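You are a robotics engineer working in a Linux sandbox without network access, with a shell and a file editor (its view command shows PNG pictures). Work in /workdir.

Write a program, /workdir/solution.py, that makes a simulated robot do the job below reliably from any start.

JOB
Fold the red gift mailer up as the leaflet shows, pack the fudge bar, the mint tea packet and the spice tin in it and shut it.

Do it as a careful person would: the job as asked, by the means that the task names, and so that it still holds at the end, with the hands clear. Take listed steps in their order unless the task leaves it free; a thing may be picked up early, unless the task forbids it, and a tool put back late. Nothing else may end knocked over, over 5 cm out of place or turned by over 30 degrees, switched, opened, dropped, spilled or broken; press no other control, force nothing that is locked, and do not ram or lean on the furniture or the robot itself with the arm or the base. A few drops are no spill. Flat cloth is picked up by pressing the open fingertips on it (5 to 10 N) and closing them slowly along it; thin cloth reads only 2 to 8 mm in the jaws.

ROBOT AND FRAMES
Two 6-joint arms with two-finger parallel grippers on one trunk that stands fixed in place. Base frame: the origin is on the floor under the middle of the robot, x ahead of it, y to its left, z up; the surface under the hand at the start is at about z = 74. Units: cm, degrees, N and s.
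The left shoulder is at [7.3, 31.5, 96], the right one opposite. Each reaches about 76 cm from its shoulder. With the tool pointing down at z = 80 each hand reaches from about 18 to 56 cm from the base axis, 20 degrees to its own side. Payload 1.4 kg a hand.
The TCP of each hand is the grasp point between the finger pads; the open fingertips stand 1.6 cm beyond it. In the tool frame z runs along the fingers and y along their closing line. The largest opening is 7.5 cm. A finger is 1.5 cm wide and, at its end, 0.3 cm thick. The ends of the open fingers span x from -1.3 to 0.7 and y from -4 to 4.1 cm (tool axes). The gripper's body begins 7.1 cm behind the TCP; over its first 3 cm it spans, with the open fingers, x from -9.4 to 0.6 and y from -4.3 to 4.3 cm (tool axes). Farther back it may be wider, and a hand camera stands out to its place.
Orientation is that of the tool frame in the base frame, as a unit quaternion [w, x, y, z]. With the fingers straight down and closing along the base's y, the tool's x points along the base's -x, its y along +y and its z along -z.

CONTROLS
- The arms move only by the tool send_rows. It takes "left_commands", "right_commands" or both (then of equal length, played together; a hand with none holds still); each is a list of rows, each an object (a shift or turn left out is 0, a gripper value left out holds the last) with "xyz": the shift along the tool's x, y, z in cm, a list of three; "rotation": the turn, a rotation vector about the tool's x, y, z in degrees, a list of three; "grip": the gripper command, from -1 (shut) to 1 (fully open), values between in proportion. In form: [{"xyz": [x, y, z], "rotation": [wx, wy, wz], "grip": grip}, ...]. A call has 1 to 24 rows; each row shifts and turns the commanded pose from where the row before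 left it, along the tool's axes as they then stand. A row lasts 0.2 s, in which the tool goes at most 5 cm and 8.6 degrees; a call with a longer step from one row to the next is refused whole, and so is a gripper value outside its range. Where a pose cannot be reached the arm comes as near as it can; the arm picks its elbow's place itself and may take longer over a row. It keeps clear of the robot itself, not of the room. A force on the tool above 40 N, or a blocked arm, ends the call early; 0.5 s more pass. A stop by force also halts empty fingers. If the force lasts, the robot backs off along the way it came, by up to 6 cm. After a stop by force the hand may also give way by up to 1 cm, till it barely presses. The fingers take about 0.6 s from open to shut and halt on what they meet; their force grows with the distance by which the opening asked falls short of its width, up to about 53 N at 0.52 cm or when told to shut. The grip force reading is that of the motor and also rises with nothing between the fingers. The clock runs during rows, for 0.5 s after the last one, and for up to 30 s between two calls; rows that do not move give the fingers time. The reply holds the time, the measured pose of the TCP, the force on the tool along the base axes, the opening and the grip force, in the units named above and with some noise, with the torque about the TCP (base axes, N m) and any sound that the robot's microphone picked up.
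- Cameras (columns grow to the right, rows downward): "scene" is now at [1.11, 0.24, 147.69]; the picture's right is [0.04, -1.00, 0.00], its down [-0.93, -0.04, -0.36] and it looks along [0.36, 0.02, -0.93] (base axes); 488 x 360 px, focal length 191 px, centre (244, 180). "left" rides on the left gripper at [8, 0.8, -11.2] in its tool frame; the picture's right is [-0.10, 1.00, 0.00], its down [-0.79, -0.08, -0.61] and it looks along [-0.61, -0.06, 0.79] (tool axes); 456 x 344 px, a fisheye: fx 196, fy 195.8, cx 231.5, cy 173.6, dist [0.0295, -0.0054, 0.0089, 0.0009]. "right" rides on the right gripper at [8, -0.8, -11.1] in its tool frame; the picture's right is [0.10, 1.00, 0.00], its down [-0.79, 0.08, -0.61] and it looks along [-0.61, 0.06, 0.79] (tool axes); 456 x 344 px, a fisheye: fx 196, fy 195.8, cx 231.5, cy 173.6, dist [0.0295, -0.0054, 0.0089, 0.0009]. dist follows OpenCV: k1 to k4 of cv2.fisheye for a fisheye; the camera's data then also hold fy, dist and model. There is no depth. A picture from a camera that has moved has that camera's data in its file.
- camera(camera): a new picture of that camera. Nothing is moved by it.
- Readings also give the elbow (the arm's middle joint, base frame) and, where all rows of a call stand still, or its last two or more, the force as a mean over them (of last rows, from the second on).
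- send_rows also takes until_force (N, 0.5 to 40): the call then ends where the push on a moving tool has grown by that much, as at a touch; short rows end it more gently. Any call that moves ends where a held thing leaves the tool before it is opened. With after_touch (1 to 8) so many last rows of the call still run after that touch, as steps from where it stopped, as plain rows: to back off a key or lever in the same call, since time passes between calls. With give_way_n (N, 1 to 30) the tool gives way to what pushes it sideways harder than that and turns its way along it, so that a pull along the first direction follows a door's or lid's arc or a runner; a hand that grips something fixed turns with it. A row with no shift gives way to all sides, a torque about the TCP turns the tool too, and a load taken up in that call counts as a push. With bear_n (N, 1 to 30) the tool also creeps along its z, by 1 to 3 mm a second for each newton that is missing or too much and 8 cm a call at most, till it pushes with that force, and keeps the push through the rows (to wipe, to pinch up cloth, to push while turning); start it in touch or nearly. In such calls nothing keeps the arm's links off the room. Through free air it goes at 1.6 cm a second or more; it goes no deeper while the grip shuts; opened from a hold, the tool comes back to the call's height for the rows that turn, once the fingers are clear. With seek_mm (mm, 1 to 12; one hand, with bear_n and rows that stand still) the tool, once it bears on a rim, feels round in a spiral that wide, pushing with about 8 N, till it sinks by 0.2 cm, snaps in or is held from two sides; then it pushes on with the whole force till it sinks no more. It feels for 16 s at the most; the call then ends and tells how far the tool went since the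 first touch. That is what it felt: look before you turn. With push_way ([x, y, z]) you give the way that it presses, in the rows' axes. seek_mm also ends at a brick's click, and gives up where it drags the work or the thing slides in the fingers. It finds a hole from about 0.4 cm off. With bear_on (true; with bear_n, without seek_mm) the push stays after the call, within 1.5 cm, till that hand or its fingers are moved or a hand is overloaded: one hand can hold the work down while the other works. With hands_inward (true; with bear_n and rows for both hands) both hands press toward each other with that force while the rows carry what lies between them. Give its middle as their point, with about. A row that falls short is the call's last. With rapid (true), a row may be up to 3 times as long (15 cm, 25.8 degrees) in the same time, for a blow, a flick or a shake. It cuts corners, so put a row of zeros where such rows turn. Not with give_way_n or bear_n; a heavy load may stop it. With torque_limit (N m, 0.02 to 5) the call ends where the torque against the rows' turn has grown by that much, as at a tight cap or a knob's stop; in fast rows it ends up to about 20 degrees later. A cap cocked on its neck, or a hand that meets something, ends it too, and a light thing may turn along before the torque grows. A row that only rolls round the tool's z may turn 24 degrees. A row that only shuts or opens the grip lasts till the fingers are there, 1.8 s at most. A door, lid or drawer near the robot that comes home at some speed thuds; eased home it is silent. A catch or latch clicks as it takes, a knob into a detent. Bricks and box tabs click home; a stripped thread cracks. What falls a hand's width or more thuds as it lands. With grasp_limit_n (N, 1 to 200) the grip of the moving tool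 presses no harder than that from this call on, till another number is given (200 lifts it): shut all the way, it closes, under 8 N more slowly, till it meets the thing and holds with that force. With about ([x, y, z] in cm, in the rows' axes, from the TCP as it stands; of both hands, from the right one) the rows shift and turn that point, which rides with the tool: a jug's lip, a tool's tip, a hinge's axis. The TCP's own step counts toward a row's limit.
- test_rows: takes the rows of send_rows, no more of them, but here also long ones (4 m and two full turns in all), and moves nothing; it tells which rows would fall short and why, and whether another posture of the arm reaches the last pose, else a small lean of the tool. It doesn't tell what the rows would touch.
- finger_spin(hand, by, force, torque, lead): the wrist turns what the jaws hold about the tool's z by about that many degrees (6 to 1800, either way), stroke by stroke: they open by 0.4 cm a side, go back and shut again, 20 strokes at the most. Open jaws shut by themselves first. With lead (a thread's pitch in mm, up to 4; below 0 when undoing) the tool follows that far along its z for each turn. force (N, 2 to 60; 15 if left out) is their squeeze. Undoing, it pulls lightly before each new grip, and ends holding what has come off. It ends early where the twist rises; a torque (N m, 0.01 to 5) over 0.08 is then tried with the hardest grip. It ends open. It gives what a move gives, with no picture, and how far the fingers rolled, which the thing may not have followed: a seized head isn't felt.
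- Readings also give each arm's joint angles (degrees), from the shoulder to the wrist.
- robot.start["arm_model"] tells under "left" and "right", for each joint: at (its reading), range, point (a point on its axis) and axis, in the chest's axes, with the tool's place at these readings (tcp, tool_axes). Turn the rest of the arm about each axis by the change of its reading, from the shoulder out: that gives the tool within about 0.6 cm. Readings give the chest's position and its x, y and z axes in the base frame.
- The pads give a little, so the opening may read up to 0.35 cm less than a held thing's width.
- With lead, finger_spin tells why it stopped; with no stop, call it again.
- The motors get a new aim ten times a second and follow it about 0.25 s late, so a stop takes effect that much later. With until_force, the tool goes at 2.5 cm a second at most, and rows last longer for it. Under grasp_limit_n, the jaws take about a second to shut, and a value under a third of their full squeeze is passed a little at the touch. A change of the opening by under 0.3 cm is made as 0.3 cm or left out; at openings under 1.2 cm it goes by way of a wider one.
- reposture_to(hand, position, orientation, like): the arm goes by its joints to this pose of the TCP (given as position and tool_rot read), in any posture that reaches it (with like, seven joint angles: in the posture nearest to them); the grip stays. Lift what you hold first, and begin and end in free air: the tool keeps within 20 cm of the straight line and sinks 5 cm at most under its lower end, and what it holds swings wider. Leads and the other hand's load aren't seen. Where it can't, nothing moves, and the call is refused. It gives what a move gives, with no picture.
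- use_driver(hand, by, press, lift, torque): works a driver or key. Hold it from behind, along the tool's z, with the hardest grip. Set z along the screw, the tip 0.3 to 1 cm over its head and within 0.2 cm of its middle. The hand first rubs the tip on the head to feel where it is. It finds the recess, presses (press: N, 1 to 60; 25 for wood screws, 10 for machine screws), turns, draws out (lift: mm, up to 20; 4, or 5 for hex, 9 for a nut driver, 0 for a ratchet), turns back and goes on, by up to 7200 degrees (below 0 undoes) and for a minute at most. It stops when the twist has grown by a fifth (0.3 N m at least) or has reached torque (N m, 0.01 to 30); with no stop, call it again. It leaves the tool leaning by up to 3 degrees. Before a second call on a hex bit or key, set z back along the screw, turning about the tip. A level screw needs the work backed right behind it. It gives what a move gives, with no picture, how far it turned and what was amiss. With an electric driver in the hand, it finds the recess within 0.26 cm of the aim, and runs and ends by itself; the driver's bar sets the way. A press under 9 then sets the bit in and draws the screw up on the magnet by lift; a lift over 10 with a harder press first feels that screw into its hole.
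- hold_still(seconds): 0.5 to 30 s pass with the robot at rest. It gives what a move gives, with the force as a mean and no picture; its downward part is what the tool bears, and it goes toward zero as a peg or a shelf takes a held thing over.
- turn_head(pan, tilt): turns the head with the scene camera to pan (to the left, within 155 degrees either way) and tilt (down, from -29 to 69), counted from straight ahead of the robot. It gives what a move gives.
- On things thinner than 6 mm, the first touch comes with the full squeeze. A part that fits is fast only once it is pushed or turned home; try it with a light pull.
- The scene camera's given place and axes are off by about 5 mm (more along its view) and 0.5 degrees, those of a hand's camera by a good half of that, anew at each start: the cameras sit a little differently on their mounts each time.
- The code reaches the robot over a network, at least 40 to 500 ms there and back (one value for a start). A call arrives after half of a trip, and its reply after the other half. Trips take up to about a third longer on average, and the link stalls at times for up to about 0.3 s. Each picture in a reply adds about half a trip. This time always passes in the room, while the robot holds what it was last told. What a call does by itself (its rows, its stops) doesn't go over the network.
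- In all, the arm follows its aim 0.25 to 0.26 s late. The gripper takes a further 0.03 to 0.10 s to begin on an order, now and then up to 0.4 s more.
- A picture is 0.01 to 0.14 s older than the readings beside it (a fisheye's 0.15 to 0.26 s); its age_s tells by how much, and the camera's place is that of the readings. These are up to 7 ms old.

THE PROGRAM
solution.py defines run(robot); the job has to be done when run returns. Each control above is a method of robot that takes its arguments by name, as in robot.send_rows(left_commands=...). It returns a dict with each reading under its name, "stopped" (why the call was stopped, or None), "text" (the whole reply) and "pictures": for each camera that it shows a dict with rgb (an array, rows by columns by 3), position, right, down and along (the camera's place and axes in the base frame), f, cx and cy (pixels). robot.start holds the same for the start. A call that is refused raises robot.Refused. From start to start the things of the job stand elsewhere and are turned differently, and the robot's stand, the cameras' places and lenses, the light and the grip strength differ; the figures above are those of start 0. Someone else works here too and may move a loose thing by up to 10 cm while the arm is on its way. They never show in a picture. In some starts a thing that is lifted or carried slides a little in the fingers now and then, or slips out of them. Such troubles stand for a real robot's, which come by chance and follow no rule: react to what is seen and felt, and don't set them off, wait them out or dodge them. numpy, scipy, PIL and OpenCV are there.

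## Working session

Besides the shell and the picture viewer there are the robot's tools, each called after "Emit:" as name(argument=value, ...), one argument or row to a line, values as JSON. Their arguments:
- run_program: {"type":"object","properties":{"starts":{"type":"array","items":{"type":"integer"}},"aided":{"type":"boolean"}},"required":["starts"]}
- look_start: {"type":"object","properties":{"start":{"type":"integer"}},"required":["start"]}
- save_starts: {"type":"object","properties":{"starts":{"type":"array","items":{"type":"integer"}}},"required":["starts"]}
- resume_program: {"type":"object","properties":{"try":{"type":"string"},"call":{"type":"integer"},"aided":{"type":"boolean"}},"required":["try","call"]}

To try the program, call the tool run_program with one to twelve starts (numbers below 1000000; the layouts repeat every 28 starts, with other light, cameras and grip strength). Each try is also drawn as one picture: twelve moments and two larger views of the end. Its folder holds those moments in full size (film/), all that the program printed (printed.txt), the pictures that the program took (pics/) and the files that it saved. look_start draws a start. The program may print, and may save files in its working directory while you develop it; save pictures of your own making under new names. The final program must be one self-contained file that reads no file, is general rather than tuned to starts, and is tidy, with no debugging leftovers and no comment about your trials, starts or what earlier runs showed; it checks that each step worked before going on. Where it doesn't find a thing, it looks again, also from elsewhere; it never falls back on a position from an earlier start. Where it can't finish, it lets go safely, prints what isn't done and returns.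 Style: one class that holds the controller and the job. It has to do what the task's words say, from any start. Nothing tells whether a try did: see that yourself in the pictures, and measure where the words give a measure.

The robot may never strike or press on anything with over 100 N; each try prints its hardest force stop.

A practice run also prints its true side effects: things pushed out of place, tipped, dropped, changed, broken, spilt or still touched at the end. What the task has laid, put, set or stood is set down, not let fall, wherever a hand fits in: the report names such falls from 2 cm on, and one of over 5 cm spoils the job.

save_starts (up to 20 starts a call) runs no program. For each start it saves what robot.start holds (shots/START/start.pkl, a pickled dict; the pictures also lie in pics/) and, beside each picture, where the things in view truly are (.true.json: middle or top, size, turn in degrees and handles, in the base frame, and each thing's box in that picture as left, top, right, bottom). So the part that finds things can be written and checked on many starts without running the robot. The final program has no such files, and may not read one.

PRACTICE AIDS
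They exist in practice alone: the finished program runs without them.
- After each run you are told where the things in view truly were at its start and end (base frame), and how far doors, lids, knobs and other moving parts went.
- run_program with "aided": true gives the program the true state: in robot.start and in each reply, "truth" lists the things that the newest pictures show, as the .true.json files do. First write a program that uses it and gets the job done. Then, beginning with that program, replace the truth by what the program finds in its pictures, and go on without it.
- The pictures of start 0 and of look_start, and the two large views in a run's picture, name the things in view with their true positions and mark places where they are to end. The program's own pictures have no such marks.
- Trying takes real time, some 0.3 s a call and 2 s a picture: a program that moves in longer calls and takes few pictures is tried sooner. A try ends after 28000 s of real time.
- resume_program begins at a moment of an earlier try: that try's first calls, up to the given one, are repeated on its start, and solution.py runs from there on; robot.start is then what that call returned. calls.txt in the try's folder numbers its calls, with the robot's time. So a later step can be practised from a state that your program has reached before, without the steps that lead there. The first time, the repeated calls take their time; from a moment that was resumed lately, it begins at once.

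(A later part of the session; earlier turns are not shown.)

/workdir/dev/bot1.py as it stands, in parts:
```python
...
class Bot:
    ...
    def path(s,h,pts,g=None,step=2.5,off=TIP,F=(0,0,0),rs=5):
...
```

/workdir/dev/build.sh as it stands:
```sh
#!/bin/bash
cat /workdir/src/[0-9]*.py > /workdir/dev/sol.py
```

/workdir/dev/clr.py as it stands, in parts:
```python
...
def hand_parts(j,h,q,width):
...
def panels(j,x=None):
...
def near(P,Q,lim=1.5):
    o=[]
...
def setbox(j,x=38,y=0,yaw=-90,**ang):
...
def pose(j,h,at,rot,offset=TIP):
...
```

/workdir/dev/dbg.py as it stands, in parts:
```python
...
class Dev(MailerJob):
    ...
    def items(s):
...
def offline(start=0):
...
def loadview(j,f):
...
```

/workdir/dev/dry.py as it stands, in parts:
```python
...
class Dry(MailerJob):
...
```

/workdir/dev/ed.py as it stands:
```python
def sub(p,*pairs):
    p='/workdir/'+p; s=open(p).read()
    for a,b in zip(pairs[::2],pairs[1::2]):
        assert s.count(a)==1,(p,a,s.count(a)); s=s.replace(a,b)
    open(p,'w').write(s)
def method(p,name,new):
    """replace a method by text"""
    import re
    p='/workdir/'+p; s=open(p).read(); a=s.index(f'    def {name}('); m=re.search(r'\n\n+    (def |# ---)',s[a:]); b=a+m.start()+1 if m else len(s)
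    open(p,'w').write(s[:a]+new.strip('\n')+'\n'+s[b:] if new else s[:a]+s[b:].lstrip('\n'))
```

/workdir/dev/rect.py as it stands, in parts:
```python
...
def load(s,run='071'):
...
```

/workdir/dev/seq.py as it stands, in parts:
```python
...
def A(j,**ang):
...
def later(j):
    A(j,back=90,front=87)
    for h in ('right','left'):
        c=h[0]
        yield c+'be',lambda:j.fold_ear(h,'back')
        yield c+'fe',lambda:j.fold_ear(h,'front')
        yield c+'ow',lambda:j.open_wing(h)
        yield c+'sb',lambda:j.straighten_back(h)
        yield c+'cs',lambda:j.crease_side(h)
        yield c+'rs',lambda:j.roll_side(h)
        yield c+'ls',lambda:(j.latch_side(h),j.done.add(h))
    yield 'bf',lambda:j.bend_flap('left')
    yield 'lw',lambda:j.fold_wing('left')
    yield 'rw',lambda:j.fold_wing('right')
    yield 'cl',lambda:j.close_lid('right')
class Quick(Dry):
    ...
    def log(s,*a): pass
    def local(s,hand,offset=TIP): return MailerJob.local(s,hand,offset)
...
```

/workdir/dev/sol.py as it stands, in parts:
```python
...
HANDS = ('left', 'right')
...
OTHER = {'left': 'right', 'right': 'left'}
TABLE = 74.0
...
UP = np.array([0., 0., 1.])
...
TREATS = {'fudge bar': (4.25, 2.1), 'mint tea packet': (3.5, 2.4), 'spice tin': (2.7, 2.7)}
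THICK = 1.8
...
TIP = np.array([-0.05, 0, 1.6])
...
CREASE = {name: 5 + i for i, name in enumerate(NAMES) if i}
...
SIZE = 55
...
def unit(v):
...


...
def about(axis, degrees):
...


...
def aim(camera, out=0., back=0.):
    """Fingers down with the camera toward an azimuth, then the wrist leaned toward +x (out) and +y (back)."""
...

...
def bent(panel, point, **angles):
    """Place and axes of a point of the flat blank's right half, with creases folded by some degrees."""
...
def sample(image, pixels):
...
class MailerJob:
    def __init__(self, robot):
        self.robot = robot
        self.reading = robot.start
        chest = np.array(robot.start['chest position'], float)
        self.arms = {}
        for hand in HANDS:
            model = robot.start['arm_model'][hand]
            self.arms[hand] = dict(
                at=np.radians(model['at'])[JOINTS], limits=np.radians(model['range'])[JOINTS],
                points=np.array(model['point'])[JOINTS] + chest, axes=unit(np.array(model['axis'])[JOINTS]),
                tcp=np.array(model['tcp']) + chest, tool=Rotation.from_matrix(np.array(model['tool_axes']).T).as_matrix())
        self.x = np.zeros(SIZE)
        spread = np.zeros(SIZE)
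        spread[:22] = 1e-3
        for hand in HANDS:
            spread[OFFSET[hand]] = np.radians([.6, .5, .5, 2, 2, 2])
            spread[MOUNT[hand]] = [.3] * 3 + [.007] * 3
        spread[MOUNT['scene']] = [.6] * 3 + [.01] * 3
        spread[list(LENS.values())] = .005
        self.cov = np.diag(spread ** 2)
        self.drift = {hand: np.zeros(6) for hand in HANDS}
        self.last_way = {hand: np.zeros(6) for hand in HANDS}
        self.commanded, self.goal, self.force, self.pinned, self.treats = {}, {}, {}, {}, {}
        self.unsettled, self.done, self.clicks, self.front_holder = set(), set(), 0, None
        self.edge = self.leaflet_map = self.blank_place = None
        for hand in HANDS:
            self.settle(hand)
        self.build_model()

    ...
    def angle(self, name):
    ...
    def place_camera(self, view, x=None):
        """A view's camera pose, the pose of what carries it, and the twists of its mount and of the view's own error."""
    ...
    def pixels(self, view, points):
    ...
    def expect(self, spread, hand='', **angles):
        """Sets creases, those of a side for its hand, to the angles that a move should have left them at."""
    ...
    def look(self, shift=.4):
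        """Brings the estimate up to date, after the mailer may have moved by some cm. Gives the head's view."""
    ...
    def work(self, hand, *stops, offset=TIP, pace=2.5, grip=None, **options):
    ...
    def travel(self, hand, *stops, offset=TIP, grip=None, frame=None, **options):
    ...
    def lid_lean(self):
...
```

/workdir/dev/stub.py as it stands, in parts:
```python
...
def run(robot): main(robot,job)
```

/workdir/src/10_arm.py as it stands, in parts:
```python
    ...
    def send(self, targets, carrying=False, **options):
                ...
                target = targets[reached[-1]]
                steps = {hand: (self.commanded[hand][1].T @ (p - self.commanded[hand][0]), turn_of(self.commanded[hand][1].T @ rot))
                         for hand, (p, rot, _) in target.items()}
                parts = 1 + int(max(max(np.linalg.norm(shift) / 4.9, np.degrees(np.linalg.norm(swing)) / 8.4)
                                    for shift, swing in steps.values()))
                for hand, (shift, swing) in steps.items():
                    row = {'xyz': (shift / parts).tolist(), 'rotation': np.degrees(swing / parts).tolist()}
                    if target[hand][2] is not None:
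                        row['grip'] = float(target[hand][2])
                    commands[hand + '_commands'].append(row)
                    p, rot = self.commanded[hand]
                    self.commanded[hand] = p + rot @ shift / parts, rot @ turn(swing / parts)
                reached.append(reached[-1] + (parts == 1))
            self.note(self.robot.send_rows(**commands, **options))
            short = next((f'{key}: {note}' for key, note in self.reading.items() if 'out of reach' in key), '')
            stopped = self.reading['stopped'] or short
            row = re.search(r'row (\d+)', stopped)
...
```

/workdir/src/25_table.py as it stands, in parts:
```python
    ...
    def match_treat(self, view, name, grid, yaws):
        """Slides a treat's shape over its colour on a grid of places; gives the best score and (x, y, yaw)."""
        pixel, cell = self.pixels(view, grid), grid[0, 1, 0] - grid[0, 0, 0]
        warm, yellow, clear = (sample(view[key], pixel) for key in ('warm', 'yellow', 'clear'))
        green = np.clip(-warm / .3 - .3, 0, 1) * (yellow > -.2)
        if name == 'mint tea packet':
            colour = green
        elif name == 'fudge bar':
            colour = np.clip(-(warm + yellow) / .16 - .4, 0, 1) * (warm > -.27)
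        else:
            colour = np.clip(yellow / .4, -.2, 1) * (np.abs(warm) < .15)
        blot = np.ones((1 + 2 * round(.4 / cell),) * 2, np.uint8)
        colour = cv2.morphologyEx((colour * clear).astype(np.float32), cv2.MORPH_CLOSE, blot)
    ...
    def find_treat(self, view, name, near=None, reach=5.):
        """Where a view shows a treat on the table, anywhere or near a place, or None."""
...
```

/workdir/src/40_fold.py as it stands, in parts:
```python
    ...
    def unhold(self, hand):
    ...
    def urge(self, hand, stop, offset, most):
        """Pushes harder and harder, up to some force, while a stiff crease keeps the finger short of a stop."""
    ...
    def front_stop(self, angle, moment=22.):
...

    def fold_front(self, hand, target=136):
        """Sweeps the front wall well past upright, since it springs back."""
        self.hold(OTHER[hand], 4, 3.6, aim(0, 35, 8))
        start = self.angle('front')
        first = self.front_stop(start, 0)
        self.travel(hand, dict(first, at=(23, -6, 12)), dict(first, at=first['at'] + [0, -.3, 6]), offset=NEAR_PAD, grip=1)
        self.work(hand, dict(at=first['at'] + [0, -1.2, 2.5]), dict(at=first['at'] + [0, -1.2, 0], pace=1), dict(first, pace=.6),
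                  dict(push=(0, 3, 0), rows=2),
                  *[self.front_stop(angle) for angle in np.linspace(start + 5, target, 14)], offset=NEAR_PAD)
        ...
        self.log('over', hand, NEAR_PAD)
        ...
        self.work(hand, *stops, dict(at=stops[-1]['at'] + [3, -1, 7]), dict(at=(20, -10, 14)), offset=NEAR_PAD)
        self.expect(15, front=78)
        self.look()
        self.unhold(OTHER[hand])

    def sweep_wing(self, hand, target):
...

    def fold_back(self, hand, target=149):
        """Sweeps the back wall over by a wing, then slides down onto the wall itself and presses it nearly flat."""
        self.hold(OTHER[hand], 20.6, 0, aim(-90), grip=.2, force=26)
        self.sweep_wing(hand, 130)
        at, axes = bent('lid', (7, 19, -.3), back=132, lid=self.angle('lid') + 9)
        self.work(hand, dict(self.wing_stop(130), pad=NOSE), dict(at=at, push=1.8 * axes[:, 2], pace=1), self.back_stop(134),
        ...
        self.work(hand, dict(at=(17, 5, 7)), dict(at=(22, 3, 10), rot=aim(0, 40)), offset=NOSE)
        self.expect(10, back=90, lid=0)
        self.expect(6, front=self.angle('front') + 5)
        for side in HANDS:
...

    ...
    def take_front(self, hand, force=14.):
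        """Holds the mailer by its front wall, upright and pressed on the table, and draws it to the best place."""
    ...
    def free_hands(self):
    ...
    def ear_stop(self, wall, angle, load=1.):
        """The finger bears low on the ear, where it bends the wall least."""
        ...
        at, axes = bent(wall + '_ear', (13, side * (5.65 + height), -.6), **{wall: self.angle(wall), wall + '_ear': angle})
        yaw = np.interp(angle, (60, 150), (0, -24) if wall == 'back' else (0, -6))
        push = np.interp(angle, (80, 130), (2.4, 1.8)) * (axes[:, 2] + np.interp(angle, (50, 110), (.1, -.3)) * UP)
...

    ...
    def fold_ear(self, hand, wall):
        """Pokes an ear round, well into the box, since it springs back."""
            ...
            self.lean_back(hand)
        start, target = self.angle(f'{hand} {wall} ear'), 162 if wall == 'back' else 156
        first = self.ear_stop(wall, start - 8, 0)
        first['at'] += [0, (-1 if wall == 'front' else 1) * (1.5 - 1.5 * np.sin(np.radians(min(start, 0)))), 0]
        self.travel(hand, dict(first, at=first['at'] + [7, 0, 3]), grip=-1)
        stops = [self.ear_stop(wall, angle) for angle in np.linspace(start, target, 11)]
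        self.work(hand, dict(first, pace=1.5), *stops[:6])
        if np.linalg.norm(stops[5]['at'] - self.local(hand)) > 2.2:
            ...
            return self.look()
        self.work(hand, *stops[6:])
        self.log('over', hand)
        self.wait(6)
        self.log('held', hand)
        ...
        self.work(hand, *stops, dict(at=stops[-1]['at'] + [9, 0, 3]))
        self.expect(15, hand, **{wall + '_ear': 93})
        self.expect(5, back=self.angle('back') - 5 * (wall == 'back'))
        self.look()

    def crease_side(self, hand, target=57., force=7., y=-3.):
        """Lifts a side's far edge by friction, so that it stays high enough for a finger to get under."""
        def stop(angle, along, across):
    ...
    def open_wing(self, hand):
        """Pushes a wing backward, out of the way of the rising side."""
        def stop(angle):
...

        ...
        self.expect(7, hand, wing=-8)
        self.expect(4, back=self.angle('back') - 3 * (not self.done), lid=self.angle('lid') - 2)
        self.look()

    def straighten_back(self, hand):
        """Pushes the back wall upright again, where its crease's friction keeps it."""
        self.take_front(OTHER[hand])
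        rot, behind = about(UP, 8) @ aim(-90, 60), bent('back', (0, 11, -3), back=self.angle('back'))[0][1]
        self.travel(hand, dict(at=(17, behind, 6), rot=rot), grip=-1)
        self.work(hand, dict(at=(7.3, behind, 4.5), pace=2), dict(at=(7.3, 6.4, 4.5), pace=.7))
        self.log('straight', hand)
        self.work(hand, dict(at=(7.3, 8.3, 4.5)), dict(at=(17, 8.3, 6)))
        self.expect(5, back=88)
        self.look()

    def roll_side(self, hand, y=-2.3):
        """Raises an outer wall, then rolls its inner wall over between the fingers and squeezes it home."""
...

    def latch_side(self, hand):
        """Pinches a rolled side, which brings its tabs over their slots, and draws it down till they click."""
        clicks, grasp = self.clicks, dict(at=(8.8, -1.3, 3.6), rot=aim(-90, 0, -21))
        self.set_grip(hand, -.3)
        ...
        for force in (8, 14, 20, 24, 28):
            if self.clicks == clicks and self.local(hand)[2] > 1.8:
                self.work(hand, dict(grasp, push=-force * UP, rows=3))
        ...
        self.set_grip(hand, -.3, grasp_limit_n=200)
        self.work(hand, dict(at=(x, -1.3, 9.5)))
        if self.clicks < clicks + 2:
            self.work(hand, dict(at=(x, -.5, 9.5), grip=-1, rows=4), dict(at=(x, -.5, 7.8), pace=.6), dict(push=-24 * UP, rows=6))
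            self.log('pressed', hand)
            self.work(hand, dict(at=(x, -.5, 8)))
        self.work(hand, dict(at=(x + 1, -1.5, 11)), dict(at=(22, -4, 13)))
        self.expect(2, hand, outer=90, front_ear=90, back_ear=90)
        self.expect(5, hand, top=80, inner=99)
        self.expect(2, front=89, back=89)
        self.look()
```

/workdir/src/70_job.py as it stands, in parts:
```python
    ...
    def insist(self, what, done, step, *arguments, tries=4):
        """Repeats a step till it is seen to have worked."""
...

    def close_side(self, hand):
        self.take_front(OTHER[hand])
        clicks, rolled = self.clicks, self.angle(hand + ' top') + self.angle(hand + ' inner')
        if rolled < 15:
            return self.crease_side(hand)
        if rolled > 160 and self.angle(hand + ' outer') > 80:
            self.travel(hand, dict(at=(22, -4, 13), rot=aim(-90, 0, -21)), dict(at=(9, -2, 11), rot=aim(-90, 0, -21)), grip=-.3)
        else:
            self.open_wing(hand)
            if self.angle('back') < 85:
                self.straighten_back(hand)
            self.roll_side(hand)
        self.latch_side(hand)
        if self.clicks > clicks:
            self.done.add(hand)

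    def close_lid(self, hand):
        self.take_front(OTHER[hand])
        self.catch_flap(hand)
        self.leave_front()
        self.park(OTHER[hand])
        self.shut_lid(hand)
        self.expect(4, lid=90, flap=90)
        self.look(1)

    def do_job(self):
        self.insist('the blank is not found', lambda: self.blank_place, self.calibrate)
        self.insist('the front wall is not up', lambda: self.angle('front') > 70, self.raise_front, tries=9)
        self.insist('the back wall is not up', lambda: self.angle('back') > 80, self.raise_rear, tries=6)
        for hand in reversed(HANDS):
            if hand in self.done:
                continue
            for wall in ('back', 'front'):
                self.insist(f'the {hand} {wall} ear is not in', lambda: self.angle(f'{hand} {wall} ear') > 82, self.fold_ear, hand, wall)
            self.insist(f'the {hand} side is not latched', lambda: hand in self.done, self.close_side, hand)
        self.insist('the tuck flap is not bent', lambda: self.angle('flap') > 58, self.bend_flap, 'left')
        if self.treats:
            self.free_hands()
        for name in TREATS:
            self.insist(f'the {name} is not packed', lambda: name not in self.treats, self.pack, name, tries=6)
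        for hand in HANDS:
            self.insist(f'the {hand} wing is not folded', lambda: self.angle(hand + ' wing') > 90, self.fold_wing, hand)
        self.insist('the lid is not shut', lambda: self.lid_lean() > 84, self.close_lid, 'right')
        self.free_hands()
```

View /tmp/a.png

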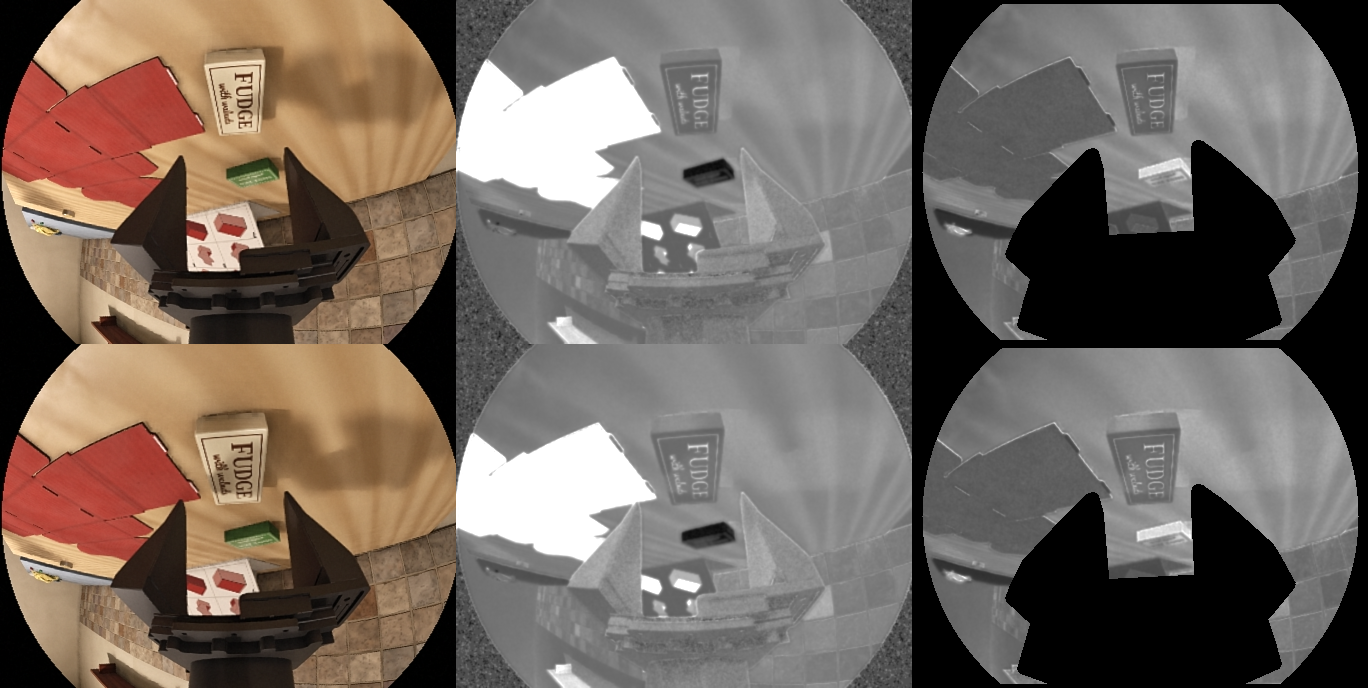

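```bash
cd /workdir/dev; cat > d1.py <<'EOF'
from dbg import *
# tint of the fudge against the ring of wood round it, in all saved pictures
seen=set()
for f in sorted(glob.glob('../runs/0[78]*/p*_*.pkl')):
    d=pickle.load(open(f,'rb')); T=d['truth'].get('fudge bar'); run=f.split('/')[2]; st=int(run.split('start')[1])
    if not T or T['n']!=d['n'] or 'error' not in d['view'] or len(d['x'])!=SIZE: continue
    key=(st,d['view']['name']=='scene'); 
    if sum(k[0]==key for k in seen)>=(1 if key[1] else 3): continue
    j=offline(st); v,d=loadview(j,f)
    if not key[1] and np.linalg.norm(j.place_camera(v)[0]-T['centre'])>24: continue
    seen.add((key,f))
    g=np.stack(np.broadcast_arrays(np.arange(-8,8,.2),np.arange(-8,8,.2)[:,None],0),-1)
    c=np.array([*T['centre'][:2],TABLE+THICK]); b=d['x'][:2]-d['truth']['box']['centre'][:2] if d['x'][0]>1 else 0; c[:2]+=np.clip(b,-2,2)
    px=j.pixels(v,c+g@about(UP,T['yaw']).T); W,Y,C,Rd,L=(sample(v[k],px) for k in('warm','yellow','clear','redness','light'))
    inner=(np.abs(g[...,0])<3.5)&(np.abs(g[...,1])<1.5)&(C>0); ring=((np.abs(g[...,0])>6)|(np.abs(g[...,1])>3.5))&(C>0)&(Rd<.28)
    if inner.sum()<50: continue
    q=lambda a,m:np.percentile(a[m],[15,50,85])
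    print(run,f[-14:-4],'in',q(W+Y,inner),'ring',q(W+Y,ring),'dW %.2f dY %.2f dL %.2f'%tuple(np.median(a[inner])-np.median(a[ring]) for a in(W,Y,L)))
EOF
python3 d1.py 2>&1 | cut -c1-150
```

```text
070_start12 p293_scene in [-0.25 -0.23 -0.21] ring [-0.09 -0.04  0.03] dW -0.08 dY -0.11 dL 0.17
071_start0 p003_scene in [-0.3  -0.23 -0.11] ring [-0.09 -0.02  0.04] dW -0.08 dY -0.12 dL 0.04
071_start1 p003_scene in [-0.29 -0.25 -0.2 ] ring [-0.05  0.    0.06] dW -0.11 dY -0.15 dL 0.20
071_start10 p003_scene in [-0.32 -0.27 -0.22] ring [-0.09 -0.03  0.03] dW -0.09 dY -0.15 dL 0.18
071_start14 p003_scene in [-0.29 -0.24 -0.19] ring [-0.08 -0.02  0.05] dW -0.08 dY -0.14 dL 0.19
071_start15 p003_scene in [-0.23 -0.19 -0.14] ring [-0.04  0.03  0.1 ] dW -0.09 dY -0.13 dL 0.08
071_start19 p003_scene in [-0.3  -0.26 -0.18] ring [-0.07 -0.01  0.04] dW -0.10 dY -0.16 dL 0.20
071_start23 p003_scene in [-0.3  -0.26 -0.22] ring [-0.09 -0.03  0.02] dW -0.09 dY -0.15 dL 0.17
071_start24 p003_scene in [-0.34 -0.3  -0.23] ring [-0.09 -0.03  0.01] dW -0.11 dY -0.15 dL 0.21
071_start25 p003_scene in [-0.29 -0.25 -0.21] ring [-0.04  0.    0.06] dW -0.10 dY -0.15 dL 0.18
071_start27 p003_scene in [-0.33 -0.29 -0.25] ring [-0.1  -0.05 -0.01] dW -0.09 dY -0.14 dL 0.15
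071_start6 p003_scene in [-0.24 -0.18 -0.11] ring [-0.01  0.02  0.08] dW -0.08 dY -0.13 dL 0.10
071_start7 p003_scene in [-0.34 -0.31 -0.25] ring [-0.1  -0.04  0.  ] dW -0.11 dY -0.16 dL 0.19
072_start12 /p274_left in [-0.28 -0.23 -0.13] ring [-0.03  0.02  0.07] dW -0.10 dY -0.15 dL 0.16
072_start12 /p277_left in [-0.27 -0.2  -0.09] ring [-0.02  0.03  0.08] dW -0.09 dY -0.14 dL 0.05
073_start12 /p280_left in [-0.28 -0.22 -0.13] ring [-0.03  0.02  0.07] dW -0.09 dY -0.15 dL 0.16
075_start0 /p049_left in [-0.29 -0.25 -0.15] ring [-0.06  0.02  0.09] dW -0.10 dY -0.16 dL 0.17
089_start1 /p051_left in [-0.3  -0.25 -0.19] ring [-0.05 -0.    0.05] dW -0.09 dY -0.16 dL 0.16
089_start22 p003_scene in [-0.25 -0.22 -0.18] ring [-0.04  0.01  0.07] dW -0.09 dY -0.14 dL 0.20
089_start4 p003_scene in [-0.29 -0.25 -0.21] ring [-0.05  0.01  0.06] dW -0.11 dY -0.15 dL 0.20
089_start4 /p069_left in [-0.2  -0.12  0.08] ring [0.03 0.11 0.19] dW -0.09 dY -0.14 dL 0.13
089_start4 /p072_left in [-0.15 -0.05  0.17] ring [0.06 0.14 0.24] dW -0.07 dY -0.12 dL 0.00
```

```bash
cd /workdir; python3 - <<'EOF'
import sys; sys.path.insert(0,'/workdir/dev')
from ed import *
sub('src/25_table.py',"""        green = np.clip(""","""        wood = (clear > 0) & (np.hypot(warm, yellow) < .25)
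        if wood.any():
            warm, yellow = warm - np.median(warm[wood]), yellow - np.median(yellow[wood])
        green = np.clip(""")
sub('src/10_arm.py',"row['grip'] = float(target[hand][2])","row['grip'] = float(np.clip(target[hand][2], -1, 1))")
EOF
bash dev/build.sh; cd dev; cat > d1.py <<'EOF'
from dbg import *
import collections
out=collections.defaultdict(list)
for run in sorted(glob.glob('../runs/089*')+glob.glob('../runs/087*')+glob.glob('../runs/075*')):
    st=int(run.split('start')[1]); j=offline(st); S=pickle.load(open(run+'/m_end.pkl','rb'))['state']; j.edge=S['edge']; j.leaflet_map=S['leaflet_map']
    for f in sorted(glob.glob(run+'/p*_*.pkl'))[:34]:
        v,d=loadview(j,f)
        if d['n']<38: continue
        for n in TREATS:
            T=d['truth'].get(n)
            if not T or T['n']!=d['n'] or abs(T['centre'][1])<10: continue
            if v['name']=='scene': p=j.find_treat(v,n)
            elif np.linalg.norm(j.place_camera(v)[0]-T['centre'])<22: p=j.find_treat(v,n,np.array(T['centre']))
            else: continue
            out[st,n,v['name']=='scene'].append('%.2f'%j.score+('' if p is None else '(%.1f,%.1f)'%tuple(p[:2]-T['centre'][:2])))
for k,v in out.items(): print(k,' '.join(v[:7]))
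EOF
python3 d1.py 2>&1 | cut -c1-170
```

```text
(0, 'fudge bar', True) 0.67(0.4,-0.2) 0.67(0.5,-0.0) 0.66(0.5,-0.0) 0.68(0.4,-0.2) 0.69(0.8,-0.1) 0.69(0.6,-0.3) 0.71(0.8,-0.1)
(0, 'mint tea packet', True) 0.72(0.2,-0.6) 0.71(0.2,-0.6) 0.71(0.2,-0.6) 0.72(0.2,-0.6) 0.71(0.2,-0.6) 0.71(0.2,-0.6) 0.69(0.5,-0.3)
(0, 'spice tin', True) 0.47(-0.2,-1.1) 0.48(-0.4,-1.1) 0.47(-0.2,-1.1) 0.45(-0.2,-0.9) 0.48(-0.2,-0.9) 0.47(-0.1,-0.9) 0.46(-0.2,-1.1)
(0, 'fudge bar', False) 0.75(0.6,-1.0) 0.68(0.9,-1.5) 0.69(1.0,-0.2) 0.62(1.3,-0.2)
(0, 'mint tea packet', False) 0.80(0.6,-0.2) 0.72(0.3,-0.5) 0.23 0.17 0.75(0.9,0.1) 0.71(1.2,0.3)
(0, 'spice tin', False) 0.83(-1.2,-1.2) 0.81(-1.2,-1.2) 0.82(-1.5,-1.0) 0.82(-1.7,-1.0)
(1, 'fudge bar', True) 0.81(-0.8,-0.1) 0.81(-0.8,0.1) 0.81(-0.8,0.1) 0.81(-0.8,0.1) 0.82(-0.8,0.1) 0.82(-0.8,0.1) 0.82(-0.8,0.1)
(1, 'mint tea packet', True) 0.75(-0.8,-0.0) 0.76(-0.8,-0.0) 0.76(-0.8,-0.0) 0.76(-0.8,-0.0) 0.75(-0.8,0.1) 0.75(-0.7,0.1) 0.75(-0.7,0.1)
(1, 'spice tin', True) 0.55(-0.4,-0.7) 0.53(-0.4,-0.7) 0.55(-0.4,-0.7) 0.55(-0.4,-0.7) 0.55(-0.4,-0.7) 0.54(-0.4,-0.7) 0.55(-0.4,-0.7)
(1, 'mint tea packet', False) 0.85(-0.7,-0.4) 0.81(-0.7,-0.4) 0.85(-0.9,-0.3) 0.83(-0.7,-0.6) 0.85 0.80
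(1, 'fudge bar', False) 0.85(-0.4,-0.3) 0.80(-0.1,-0.7)
(22, 'fudge bar', True) 0.73(1.7,-1.6) 0.75(1.9,-1.6) 0.74(2.2,-1.4) 0.72(1.7,-1.6) 0.75(2.0,-1.5) 0.71(1.9,-1.6) 0.72(1.9,-1.6)
(22, 'mint tea packet', True) 0.71(2.2,-1.6) 0.72(2.2,-1.6) 0.72(2.2,-1.6) 0.71(2.2,-1.6) 0.72(2.2,-1.6) 0.72(2.2,-1.6) 0.72(2.2,-1.6)
(22, 'spice tin', True) 0.54(-0.0,-1.1) 0.55(-0.0,-1.2) 0.54(-0.0,-1.1) 0.54(-0.0,-1.1) 0.56(-0.7,-1.2) 0.56(-0.7,-1.1) 0.55(-0.5,-1.2)
(22, 'spice tin', False) 0.80(-0.5,-1.4) 0.78(-0.5,-1.2)
(4, 'fudge bar', True) 0.69(-2.0,0.7) 0.69(-2.0,0.7) 0.70(-2.0,0.7) 0.70(-2.0,0.7) 0.70(-2.0,0.7) 0.69(-2.0,0.7) 0.70(-2.0,0.7)
(4, 'mint tea packet', True) 0.74(-2.1,1.1) 0.74(-2.1,1.1) 0.74(-2.1,1.1) 0.74(-2.1,1.1) 0.74(-2.1,1.1) 0.74(-2.1,1.1) 0.74(-2.1,1.1)
(4, 'spice tin', True) 0.48(0.1,0.7) 0.48(0.1,0.8) 0.48(0.1,0.7) 0.47(0.1,0.8) 0.42(0.0,-0.0) 0.42(0.2,0.1) 0.41(0.0,-0.0)
(4, 'spice tin', False) 0.79(-1.0,0.8) 0.62(-1.2,0.8)
(4, 'fudge bar', False) 0.76(-2.6,1.4) 0.61(-2.0,0.9) 0.75(-2.6,1.4) 0.62(-1.2,0.3) 0.74(-2.5,1.4) 0.61(-1.1,0.3) 0.76(-2.5,1.4)
```

```bash
cd /workdir; cat > /tmp/e.py <<'EOF'
import sys; sys.path.insert(0,'/workdir/dev')
from ed import *
method('src/40_fold.py','urge','''    def urge(self, hand, stop, offset, most, step=2.):
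        """Pushes harder and harder, up to some force, while a stiff crease keeps the finger short of a stop."""
        way = unit(stop['push'])
        for force in np.arange(np.linalg.norm(stop['push']), most, step):
            if (stop['at'] - self.local(hand, offset)) @ way > .15:
                self.work(hand, dict(stop, push=force * way, rows=3), offset=offset)

    def review(self, name, rest):
        """Aims farther next time if a crease was bent, but sprang back to less than it should rest at."""
        short = rest - self.angle(name)
        self.beyond[name] += np.clip(short / .62, 0, 9) * (short < 35)
''')
sub('src/10_arm.py',"        self.edge = self.leaflet_map = self.blank_place = None\n","        self.edge = self.leaflet_map = self.blank_place = self.hooked = None\n        self.beyond = dict.fromkeys(CREASE, 0.)\n")
sub('src/40_fold.py',
'''    def fold_front(self, hand, target=136):''','''    def fold_front(self, hand):''',
'''        start = self.angle('front')
        first = self.front_stop(start, 0)
''','''        start, target = self.angle('front'), 138 + self.beyond['front']
        if start < 8:
            return self.unhold(OTHER[hand])
        first = self.front_stop(start, 0)
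''',
'''        self.expect(15, front=78)
        self.look()
''','''        self.expect(8, front=78)
        self.look()
        self.review('front', 80)
''',
'''    def fold_back(self, hand, target=149):''','''    def fold_back(self, hand):''',
'''        self.sweep_wing(hand, 130)
''','''        self.hooked, target = hand, 155 + self.beyond['back']
        self.sweep_wing(hand, 130)
''',
'''        self.expect(10, back=90, lid=0)
''','''        self.expect(8, back=92)
        self.expect(4, lid=0)
''',
'''        self.look(1)
        self.unhold(OTHER[hand])

    # ---------------------------------------------------------------- ears''','''        self.look(1)
        self.review('back', 92)
        self.unhold(OTHER[hand])

    # ---------------------------------------------------------------- ears''',
"yaw = np.interp(angle, (60, 150), (0, -24) if wall == 'back' else (0, -6))","yaw = np.interp(angle, (60, 150), (0, -28) if wall == 'back' else (0, -6))",
'''        start, target = self.angle(f'{hand} {wall} ear'), 162 if wall == 'back' else 156
''','''        name = f'{hand} {wall} ear'
        start, target = self.angle(name), 156 + min(self.beyond[name], 14)
''',
"np.linspace(start, target, 11)]\n        self.work(hand, dict(first, pace=1.5), *stops[:6])","np.linspace(start, target - 12, 10)]\n        self.work(hand, dict(first, pace=1.5), *stops[:6])",
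'''        self.work(hand, *stops[6:])
''','''        self.work(hand, *stops[6:])
        self.urge(hand, self.ear_stop(wall, target, .6), TIP, 4, .5)
''',
'''        self.expect(15, hand, **{wall + '_ear': 93})
        self.expect(5, back=self.angle('back') - 5 * (wall == 'back'))
        self.look()
''','''        self.expect(6, hand, **{wall + '_ear': 93})
        if wall == 'back' and not self.done:
            self.expect(5, back=self.angle('back') - 3)
        self.look()
        self.review(name, 92)
''',
"        self.expect(4, back=self.angle('back') - 3 * (not self.done), lid=self.angle('lid') - 2)\n","        self.expect(3, lid=self.angle('lid') - 2)\n",
'''        if self.clicks < clicks + 2:
            self.work(hand, dict(at=(x, -.5, 9.5), grip=-1, rows=4), dict(at=(x, -.5, 7.8), pace=.6), dict(push=-24 * UP, rows=6))
            self.log('pressed', hand)
            self.work(hand, dict(at=(x, -.5, 8)))
        self.work(hand, dict(at=(x + 1, -1.5, 11)), dict(at=(22, -4, 13)))
        self.expect(2, hand, outer=90, front_ear=90, back_ear=90)
        self.expect(5, hand, top=80, inner=99)
        self.expect(2, front=89, back=89)
        self.look()
''','''        if self.clicks > clicks:
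            self.done.add(hand)
            self.expect(.5, hand, outer=89.7, top=80.5, inner=99, front_ear=89.5, back_ear=89.5)
            self.expect(1, front=89.5, back=89.5)
        else:
            self.expect(8, hand, outer=88, top=65, inner=112)
        self.look()
''',
"        self.work(hand, dict(at=(x, -1.3, 9.5)))\n","        self.work(hand, dict(at=(x, -1.3, 9.5)), dict(at=(x + 1, -1.5, 11)), dict(at=(22, -4, 13)))\n",
"            if self.clicks == clicks and self.local(hand)[2] > 1.8:","            if self.clicks < clicks + 2 and self.local(hand)[2] > 1.8:",
"    def latch_side(self, hand):","    def latch_side(self, hand, clicks):",
"        clicks, grasp = self.clicks, dict(at=(8.8, -1.3, 3.6), rot=aim(-90, 0, -21))","        grasp = dict(at=(8.8, -1.3, 3.6), rot=aim(-90, 0, -21))",
)
method('src/40_fold.py','straighten_back','''    def straighten_back(self, hand):
        """Pushes the back wall upright again from under the wing; its crease's friction keeps it there."""
        rot, behind = about(UP, 4) @ aim(-90, 66), bent('back', (0, 9.2, -2.6), back=max(self.angle('back'), 65))[0][1]
        last = dict(at=np.array([7.6, 6.4, 3.4]), push=np.array([0, -1.5, 0]), pace=.7)
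        self.travel(hand, dict(at=(22, 3, 8), rot=rot), dict(at=(17, behind, 4.6), rot=rot), grip=-1)
        self.work(hand, dict(at=(7.6, behind, 3.4), pace=2), last)
        self.urge(hand, last, TIP, 4, 1)
        self.log('straight', hand)
        self.work(hand, dict(at=(7.6, 8.3, 3.4)), dict(at=(17, 8.3, 4.6)), dict(at=(22, 3, 8)))
        self.expect(5, back=88)
        self.look()
''')
method('src/70_job.py','close_side','''    def close_side(self, hand):
        self.take_front(OTHER[hand])
        clicks, rolled = self.clicks, self.angle(hand + ' top') + self.angle(hand + ' inner')
        if rolled < 12:
            return self.crease_side(hand)
        standing = rolled > 160 and self.angle(hand + ' outer') > 80
        if self.done and not standing:
            self.open_wing(hand)
        for _ in range(2):
            if not self.done and self.angle('back') < 85:
                self.straighten_back(hand)
        if standing:
            self.travel(hand, dict(at=(22, -4, 13), rot=aim(-90, 0, -21)), dict(at=(9, -2, 11), rot=aim(-90, 0, -21)), grip=-.3)
        else:
            self.roll_side(hand)
        self.latch_side(hand, clicks)
''')
method('src/70_job.py','do_job','''    def do_job(self):
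        self.insist('the blank is not found', lambda: self.blank_place, self.calibrate)
        self.insist('the front wall is not up', lambda: self.angle('front') > 70, self.raise_front, tries=12)
        if not self.done:
            self.insist('the back wall is not up', lambda: self.angle('back') > 86, self.raise_rear, tries=6)
        for hand in (OTHER[self.hooked], self.hooked):
            if hand in self.done:
                continue
            for wall in ('back', 'front'):
                self.insist(f'the {hand} {wall} ear is not in', lambda: self.angle(f'{hand} {wall} ear') > 82, self.fold_ear, hand, wall)
            self.insist(f'the {hand} side is not latched', lambda: hand in self.done, self.close_side, hand, tries=6)
        self.insist('the tuck flap is not bent', lambda: self.angle('flap') > 58, self.bend_flap, self.hooked)
        if self.treats:
            self.free_hands()
        for name in TREATS:
            self.insist(f'the {name} is not packed', lambda: name not in self.treats, self.pack, name, tries=6)
        for hand in HANDS:
            self.insist(f'the {hand} wing is not folded', lambda: self.angle(hand + ' wing') > 90, self.fold_wing, hand)
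        self.insist('the lid is not shut', lambda: self.lid_lean() > 84, self.close_lid, 'right')
        self.free_hands()
''')
sub('dev/seq.py',"(j.latch_side(h),j.done.add(h))","j.latch_side(h,-1)")
EOF
python3 /tmp/e.py; bash dev/build.sh; cd dev; python3 seq.py "[(38.5,0,-90),(39.5,1,-89),(40,-1,-91)]"; cat > d1.py <<'EOF'
from seq import *
for b in (65,78):
    j=Dry(); setbox(j,39.2,0,-90); A(j,back=b,front=87,rfe=93,rbe=93,rt=2,ri=15); j.quiet=True; j.take_front('left'); j.quiet=False; j.straighten_back('right')
j=Dry(); setbox(j,39.2,0,-90); A(j,back=80,front=87,rbe=-20); j.quiet=True; j.take_front('left'); j.quiet=False; j.ignore=('rbe',); j.fold_ear('right','back')
EOF
python3 d1.py
```

```text
(38.5, 0, -90) 
(39.5, 1, -89) 
(40, -1, -91) 
r 11: 
r+l 12: r:rail/rw 0.0@4-11; r:f+/rw 0.0@4-11; r:f+/back 0.0@6-11; r:f+/rbe 0.0@6-11; r:f-/back 0.0@6-11; r:f-/rbe 0.0@8-11; r:f+/lid 0.4@8-11
  -- straight
r+l 5: r:f+/back 0.0@0-0; r:rail/rw 0.0@0-0; r:f-/back 0.0@0-0; r:f+/rbe 0.0@0-0; r:f+/rw 0.0@0-0; r:f-/rbe 0.0@0-0; r:f+/lid 0.5@0-0
r 10: 
r+l 10: r:rail/rw 0.0@4-9; r:f-/rbe 0.0@8-9; r:f+/back 0.0@6-9; r:f-/back 0.0@8-9; r:f+/rw 0.0@6-9; r:f+/rbe 0.0@8-9
  -- straight
r+l 5: r:f+/rw 0.0@0-0; r:rail/rw 0.0@0-0; r:f+/back 0.3@0-0; r:f+/rbe 0.5@0-0
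r 10: 
r+l 19: 
r+l 10: r:cam/rfe 0.0@8-9; r:f-/back 0.0@8-9; r:f+/back 0.0@8-9; r:rail/rw 0.1@6-9
  -- over
  -- held
r+l 12: r:f+/back 0.2@0-0; r:rail/rw 0.4@0-0; r:f-/back 0.5@0-0; r:cam/rfe 0.5@0-0Traceback (most recent call last):
  File "/tmp/e.py", line 15, in <module>
    sub('src/10_arm.py',"        self.edge = self.leaflet_map = self.blank_place = None\n","        self.edge = self.leaflet_map = self.blank_place = self.hooked = None\n        self.beyond = dict.fromkeys(CREASE, 0.)\n")
    ~~~^^^^^^^^^^^^^^^^^^^^^^^^^^^^^^^^^^^^^^^^^^^^^^^^^^^^^^^^^^^^^^^^^^^^^^^^^^^^^^^^^^^^^^^^^^^^^^^^^^^^^^^^^^^^^^^^^^^^^^^^^^^^^^^^^^^^^^^^^^^^^^^^^^^^^^^^^^^^^^^^^^^^^^^^^^^^^^^^^^^^^^^^^^^^^^^^^^^^^^^^^^^^^^^^^^^^^^
  File "/workdir/dev/ed.py", line 4, in sub
    assert s.count(a)==1,(p,a,s.count(a)); s=s.replace(a,b)
           ^^^^^^^^^^^^^
AssertionError: ('/workdir/src/10_arm.py', '        self.edge = self.leaflet_map = self.blank_place = None\n', 0)
```

```bash
cd /workdir; python3 - <<'EOF'
s=open('/tmp/e.py').read()
a=s.index("method('src/40_fold.py','urge'"); b=s.index("sub('src/10_arm.py'")
s=(s[:a]+s[b:]).replace("sub('src/10_arm.py'","sub('src/00_head.py'")
exec(s)
EOF
bash dev/build.sh; cd dev; python3 seq.py "[(38.5,0,-90),(39.5,1,-89),(40,-1,-91)]"; python3 d1.py; cat clr.py | head -50
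```

```text
(38.5, 0, -90) 
(39.5, 1, -89) 
(40, -1, -91) 
r 12: 
r+l 10: r:f+/back 0.0@6-9; r:f-/back 0.0@6-9; r:rail/rw 0.0@4-9; r:f-/rbe 0.0@6-9; r:f+/rbe 0.0@6-9
  -- straight
r+l 10: r:f+/back 0.0@0-0; r:rail/rw 0.0@0-0; r:f-/back 0.0@0-0; r:f+/rbe 0.0@0-0; r:f-/rbe 0.0@0-0
r 12: 
r+l 10: r:rail/rw 0.0@4-9; r:f+/back 0.0@6-9; r:f+/rbe 0.0@6-9; r:f-/rbe 0.0@8-9; r:f-/back 0.0@8-9
  -- straight
r+l 10: r:f+/rbe 0.0@0-0; r:f+/back 0.0@0-0; r:f-/back 0.0@0-0; r:rail/rw 0.0@0-0; r:f-/rbe 0.1@0-0
r 10: 
r+l 19: 
r+l 8: r:cam/rfe 0.7@7-7
r+l 3: r:cam/rfe 0.0@0-2; r:f+/back 0.3@2-2; r:rail/rw 0.7@0-2
  -- over
  -- held
r+l 12: r:cam/rfe 0.7@0-0; r:rail/rw 0.9@0-0
# offline clearance checks and drawings
from dbg import *
from scipy.spatial import ConvexHull
def gjk(A,B):
    # distance between convex point sets (Frank-Wolfe with exact small solves)
    from scipy.optimize import nnls
    D=(A[:,None]-B[None]).reshape(-1,3); M=np.vstack([D.T,1e3*np.ones(len(D))]); w,_=nnls(M,np.array([0,0,0,1e3])); return np.linalg.norm(D.T@w/w.sum())
def hand_parts(j,h,q,width):
    p,R,pts,ax=j.chain(h,q); P={n:p+H@R.T for n,H in zip(['f+','f-','rail','motor','cam'],j.hand_hulls(width))}
    ball=np.array([v for v in np.vstack([np.eye(3),-np.eye(3),unit(np.array([(a,b,c) for a in(-1,1) for b in(-1,1) for c in(-1,1)]))])])
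    C=pts[5]+ax[5]*((pts[4]-pts[5])@ax[5]); d=ax[4]*np.sign((ax[4]*[1,1,0])@(C-pts[0])+ax[4][2]*5); u=unit(np.cross(d,ax[2])); w=np.cross(d,u)
    ring=np.array([np.cos(a)*u+np.sin(a)*w for a in np.arange(8)*np.pi/4])
    P['j5']=np.vstack([C+3*d+3.3*ring,C+9.3*d+3.3*ring]); E=pts[3]+ax[3]*((C-pts[3])@ax[3]); P['wrist']=np.vstack([E+4.5*ball,C+3.6*ball])
    P['fore']=np.vstack([pts[2]+ax[3]*((C-pts[2])@ax[3])+4.8*ball,E+4.5*ball]); return P
def panels(j,x=None):
    rots,shifts,_=j.unfold(j.x if x is None else x)
    return {n:np.array([(a,b,z) for a,b in PANELS[n][3] for z in(0,CARD)])@rots[i].T+shifts[i] for i,n in enumerate(NAMES)}
def near(P,Q,lim=1.5):
    o=[]
    for a,A in P.items():
        for b,B in Q.items():
            if np.any(A.min(0)-B.max(0)>lim) or np.any(B.min(0)-A.max(0)>lim): continue
            d=gjk(A,B)
            if d<lim: o.append((d,a,SHORT.get(b,b)))
    return ' '.join(f'{a}/{b}:{d:.1f}' for d,a,b in sorted(o)[:7])
def setbox(j,x=38,y=0,yaw=-90,**ang):
    j.x[:]=0; j.x[:2]=x,y; j.x[5]=np.radians(yaw); inv={v:k for k,v in SHORT.items()}
    for k,v in ang.items(): j.x[CREASE[inv[k]]]=np.radians(v)
def pose(j,h,at,rot,offset=TIP):
    s=j.placed(h,dict(at=at,rot=rot)); return j.posture(h,s['at'],s['rot'],np.asarray(offset)*[1,SIDE[h],1])
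TAB={'table':np.array([(x,y,z) for x in(15,90) for y in(-70,70) for z in(70,74)],float),'plat':np.array([(x,y,z) for x in(-10,15) for y in(-40,40) for z in(86,91)],float)}
def check(j,tag,hands,lim=1.2,draw=None):
    # hands: {hand:(at,rot,offset,width[,push])}
    parts={}; cmd={}; out=tag
    for h,(at,rot,off,w,*push) in hands.items():
        q=pose(j,h,at,rot,off)
        if q is None: out+=f' | {h} UNREACH'; continue
        parts[h]=cmd[h]=hand_parts(j,h,q,w); out+=f' | {h[0]} q{np.degrees(q[2:]).round().astype(int).tolist()} '+near(parts[h],{**panels(j),**TAB},lim)
        if push:
            p,R,pts,ax=j.chain(h,q); F=j.placed(h,dict(push=push[0]))['push']; t=cross(ax,p+R@(np.array(off)*[1,SIDE[h],1])-pts)@F; qc=q+t*(1/STIFFNESS+GIVE); cmd[h]=hand_parts(j,h,qc,w)
            L=j.arms[h]['limits']
            if np.any(qc<L[:,0]) or np.any(qc>L[:,1]): out+=f' LIMIT{np.degrees(qc).round().astype(int).tolist()}'
            n=near(cmd[h],{'plat':TAB['plat']},2); out+=' cmd:'+n if n else ''
    if len(parts)==2: out+=' | LR '+near(parts['left'],parts['right'],2.5)[:40]+' | cmd '+near(cmd['left'],cmd['right'],2.5)[:40]
    print(out)
    if draw is not None: draw.append(picture(j,parts,tag))
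def picture(j,parts,tag='',sc=7):
    o,B=j.frame(); ims=[]
    for ax,(u,v,cy) in enumerate((((1,0,0),(0,0,1),.85),((0,1,0),(0,0,1),.85),((1,0,0),(0,1,0),.55))):
        im=np.full((300,380,3),255,np.uint8); M=B@np.array([u,v],float).T
```

```bash
cd /workdir/dev; cat > d2.py <<'EOF'
from seq import *
for lean,yaw,z in ((66,4,3.4),(66,16,3.4),(66,22,3.4),(74,4,3.3),(74,10,3.3),(74,16,3.3),(60,20,4)):
  for b in (70,78,88):
    j=Dry(); setbox(j,39.8,0,-90); A(j,back=b,front=87,rfe=93,rbe=93,rt=2,ri=17)
    y=bent('back',(0,5.65+z,-.8),back=b)[0][1]; rot=about(UP,yaw)@aim(-90,lean)
    q=pose(j,'right',(7.6,y,z),rot); q2=pose(j,'right',(17,y+2,z+1.2),rot)
    if q is None or q2 is None: print(lean,yaw,b,'UNREACH',q is None); continue
    P=hand_parts(j,'right',q,0); print(lean,yaw,b,np.degrees(q[2:]).round(),np.degrees(q2[2:]).round(),near({k:v for k,v in P.items() if k[0]!='f' or k=='fore'},{**panels(j),**TAB},1.5))
EOF
python3 d2.py
```

```text
66 4 70 [74. 33. 24.  8.] [ 47.  73.  25. -19.] rail/rw:0.0
66 4 78 [76. 32. 24.  8.] [ 50.  71.  25. -19.] rail/rw:0.0
66 4 88 [78. 30. 24.  9.] [ 54.  69.  25. -19.] rail/rw:0.2
66 16 70 UNREACH True
66 16 78 UNREACH False
66 16 88 UNREACH False
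66 22 70 UNREACH True
66 22 78 UNREACH True
66 22 88 UNREACH True
74 4 70 UNREACH False
74 4 78 [75. 28. 16.  9.] [ 35.  87.  18. -30.] rail/rw:1.3 rail/table:1.4 rail/ro:1.4
74 4 88 [78. 27. 16.  9.] [ 41.  84.  18. -30.] rail/ro:1.1 rail/rt:1.3 rail/table:1.4 rail/ri:1.4
74 10 70 UNREACH False
74 10 78 UNREACH False
74 10 88 UNREACH False
74 16 70 UNREACH True
74 16 78 UNREACH True
74 16 88 UNREACH True
60 20 70 UNREACH True
60 20 78 UNREACH True
60 20 88 UNREACH False
```

```bash
cd /workdir; cat > /tmp/e.py <<'EOF'
import sys; sys.path.insert(0,'/workdir/dev')
from ed import *
method('src/40_fold.py','straighten_back','''    def straighten_back(self, hand):
        """Pushes the back wall upright again from under the wing; its crease's friction keeps it there."""
        behind = bent('back', (0, 9.1, -2.2), back=max(self.angle('back'), 65))[0][1]
        last = dict(at=np.array([7.6, 6.4, 3.3]), push=np.array([0, -1.5, 0]), pace=.7)
        self.travel(hand, dict(at=(17, 1, 7), rot=about(UP, 2) @ aim(-90, 73)), grip=-1)
        self.work(hand, dict(at=(11.5, behind, 3.7), pace=1.5), dict(at=(7.6, behind, 3.3), pace=1.5), last)
        self.urge(hand, last, TIP, 4, 1)
        self.log('straight', hand)
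        self.work(hand, dict(at=(7.6, 8, 3.3)), dict(at=(11.5, 8, 3.7)), dict(at=(20, -1, 8)))
        self.expect(5, back=88)
        self.look()
''')
sub('src/40_fold.py','(0, -28) if wall','(0, -25) if wall')
EOF
python3 /tmp/e.py; bash dev/build.sh; cd dev; python3 seq.py "[(38.5,0,-90),(39.5,1,-89),(40,-1,-91),(40.5,0,-90)]"; python3 d1.py | head -8; ls ../runs/*/l[0-9]*.pkl | cut -d/ -f3 | uniq -c
```

```text
(38.5, 0, -90) 
(39.5, 1, -89) 
(40, -1, -91) 
(40.5, 0, -90) 
r 10: 
r+l 15: r:f-/back 0.0@10-14; r:f+/back 0.0@10-14; r:f+/rbe 0.0@10-14; r:f-/rbe 0.0@10-14; r:rail/rw 0.6@10-14
  -- straight
r+l 9: r:f+/rbe 0.0@0-0; r:f-/rbe 0.0@0-0; r:f-/back 0.0@0-0; r:f+/back 0.0@0-0; r:rail/rw 0.6@0-0
r 10: 
r+l 14: r:f-/back 0.0@12-13; r:f+/back 0.0@10-13; r:f+/rbe 0.0@12-13; r:f-/rbe 0.0@12-13
  -- straight
r+l 9: r:f+/back 0.3@0-0; r:f+/rbe 0.5@0-0
    270 075_start0
     16 076_start0
     12 077_start0
     13 078_start0
      4 079_start0
      4 080_start0
     19 081_start0
     13 082_start0
     10 083_start0
     11 084_start0
     26 086_start0
     28 087_start0
      1 088_start0
     30 089_start1
     11 089_start22
      2 089_start4
```

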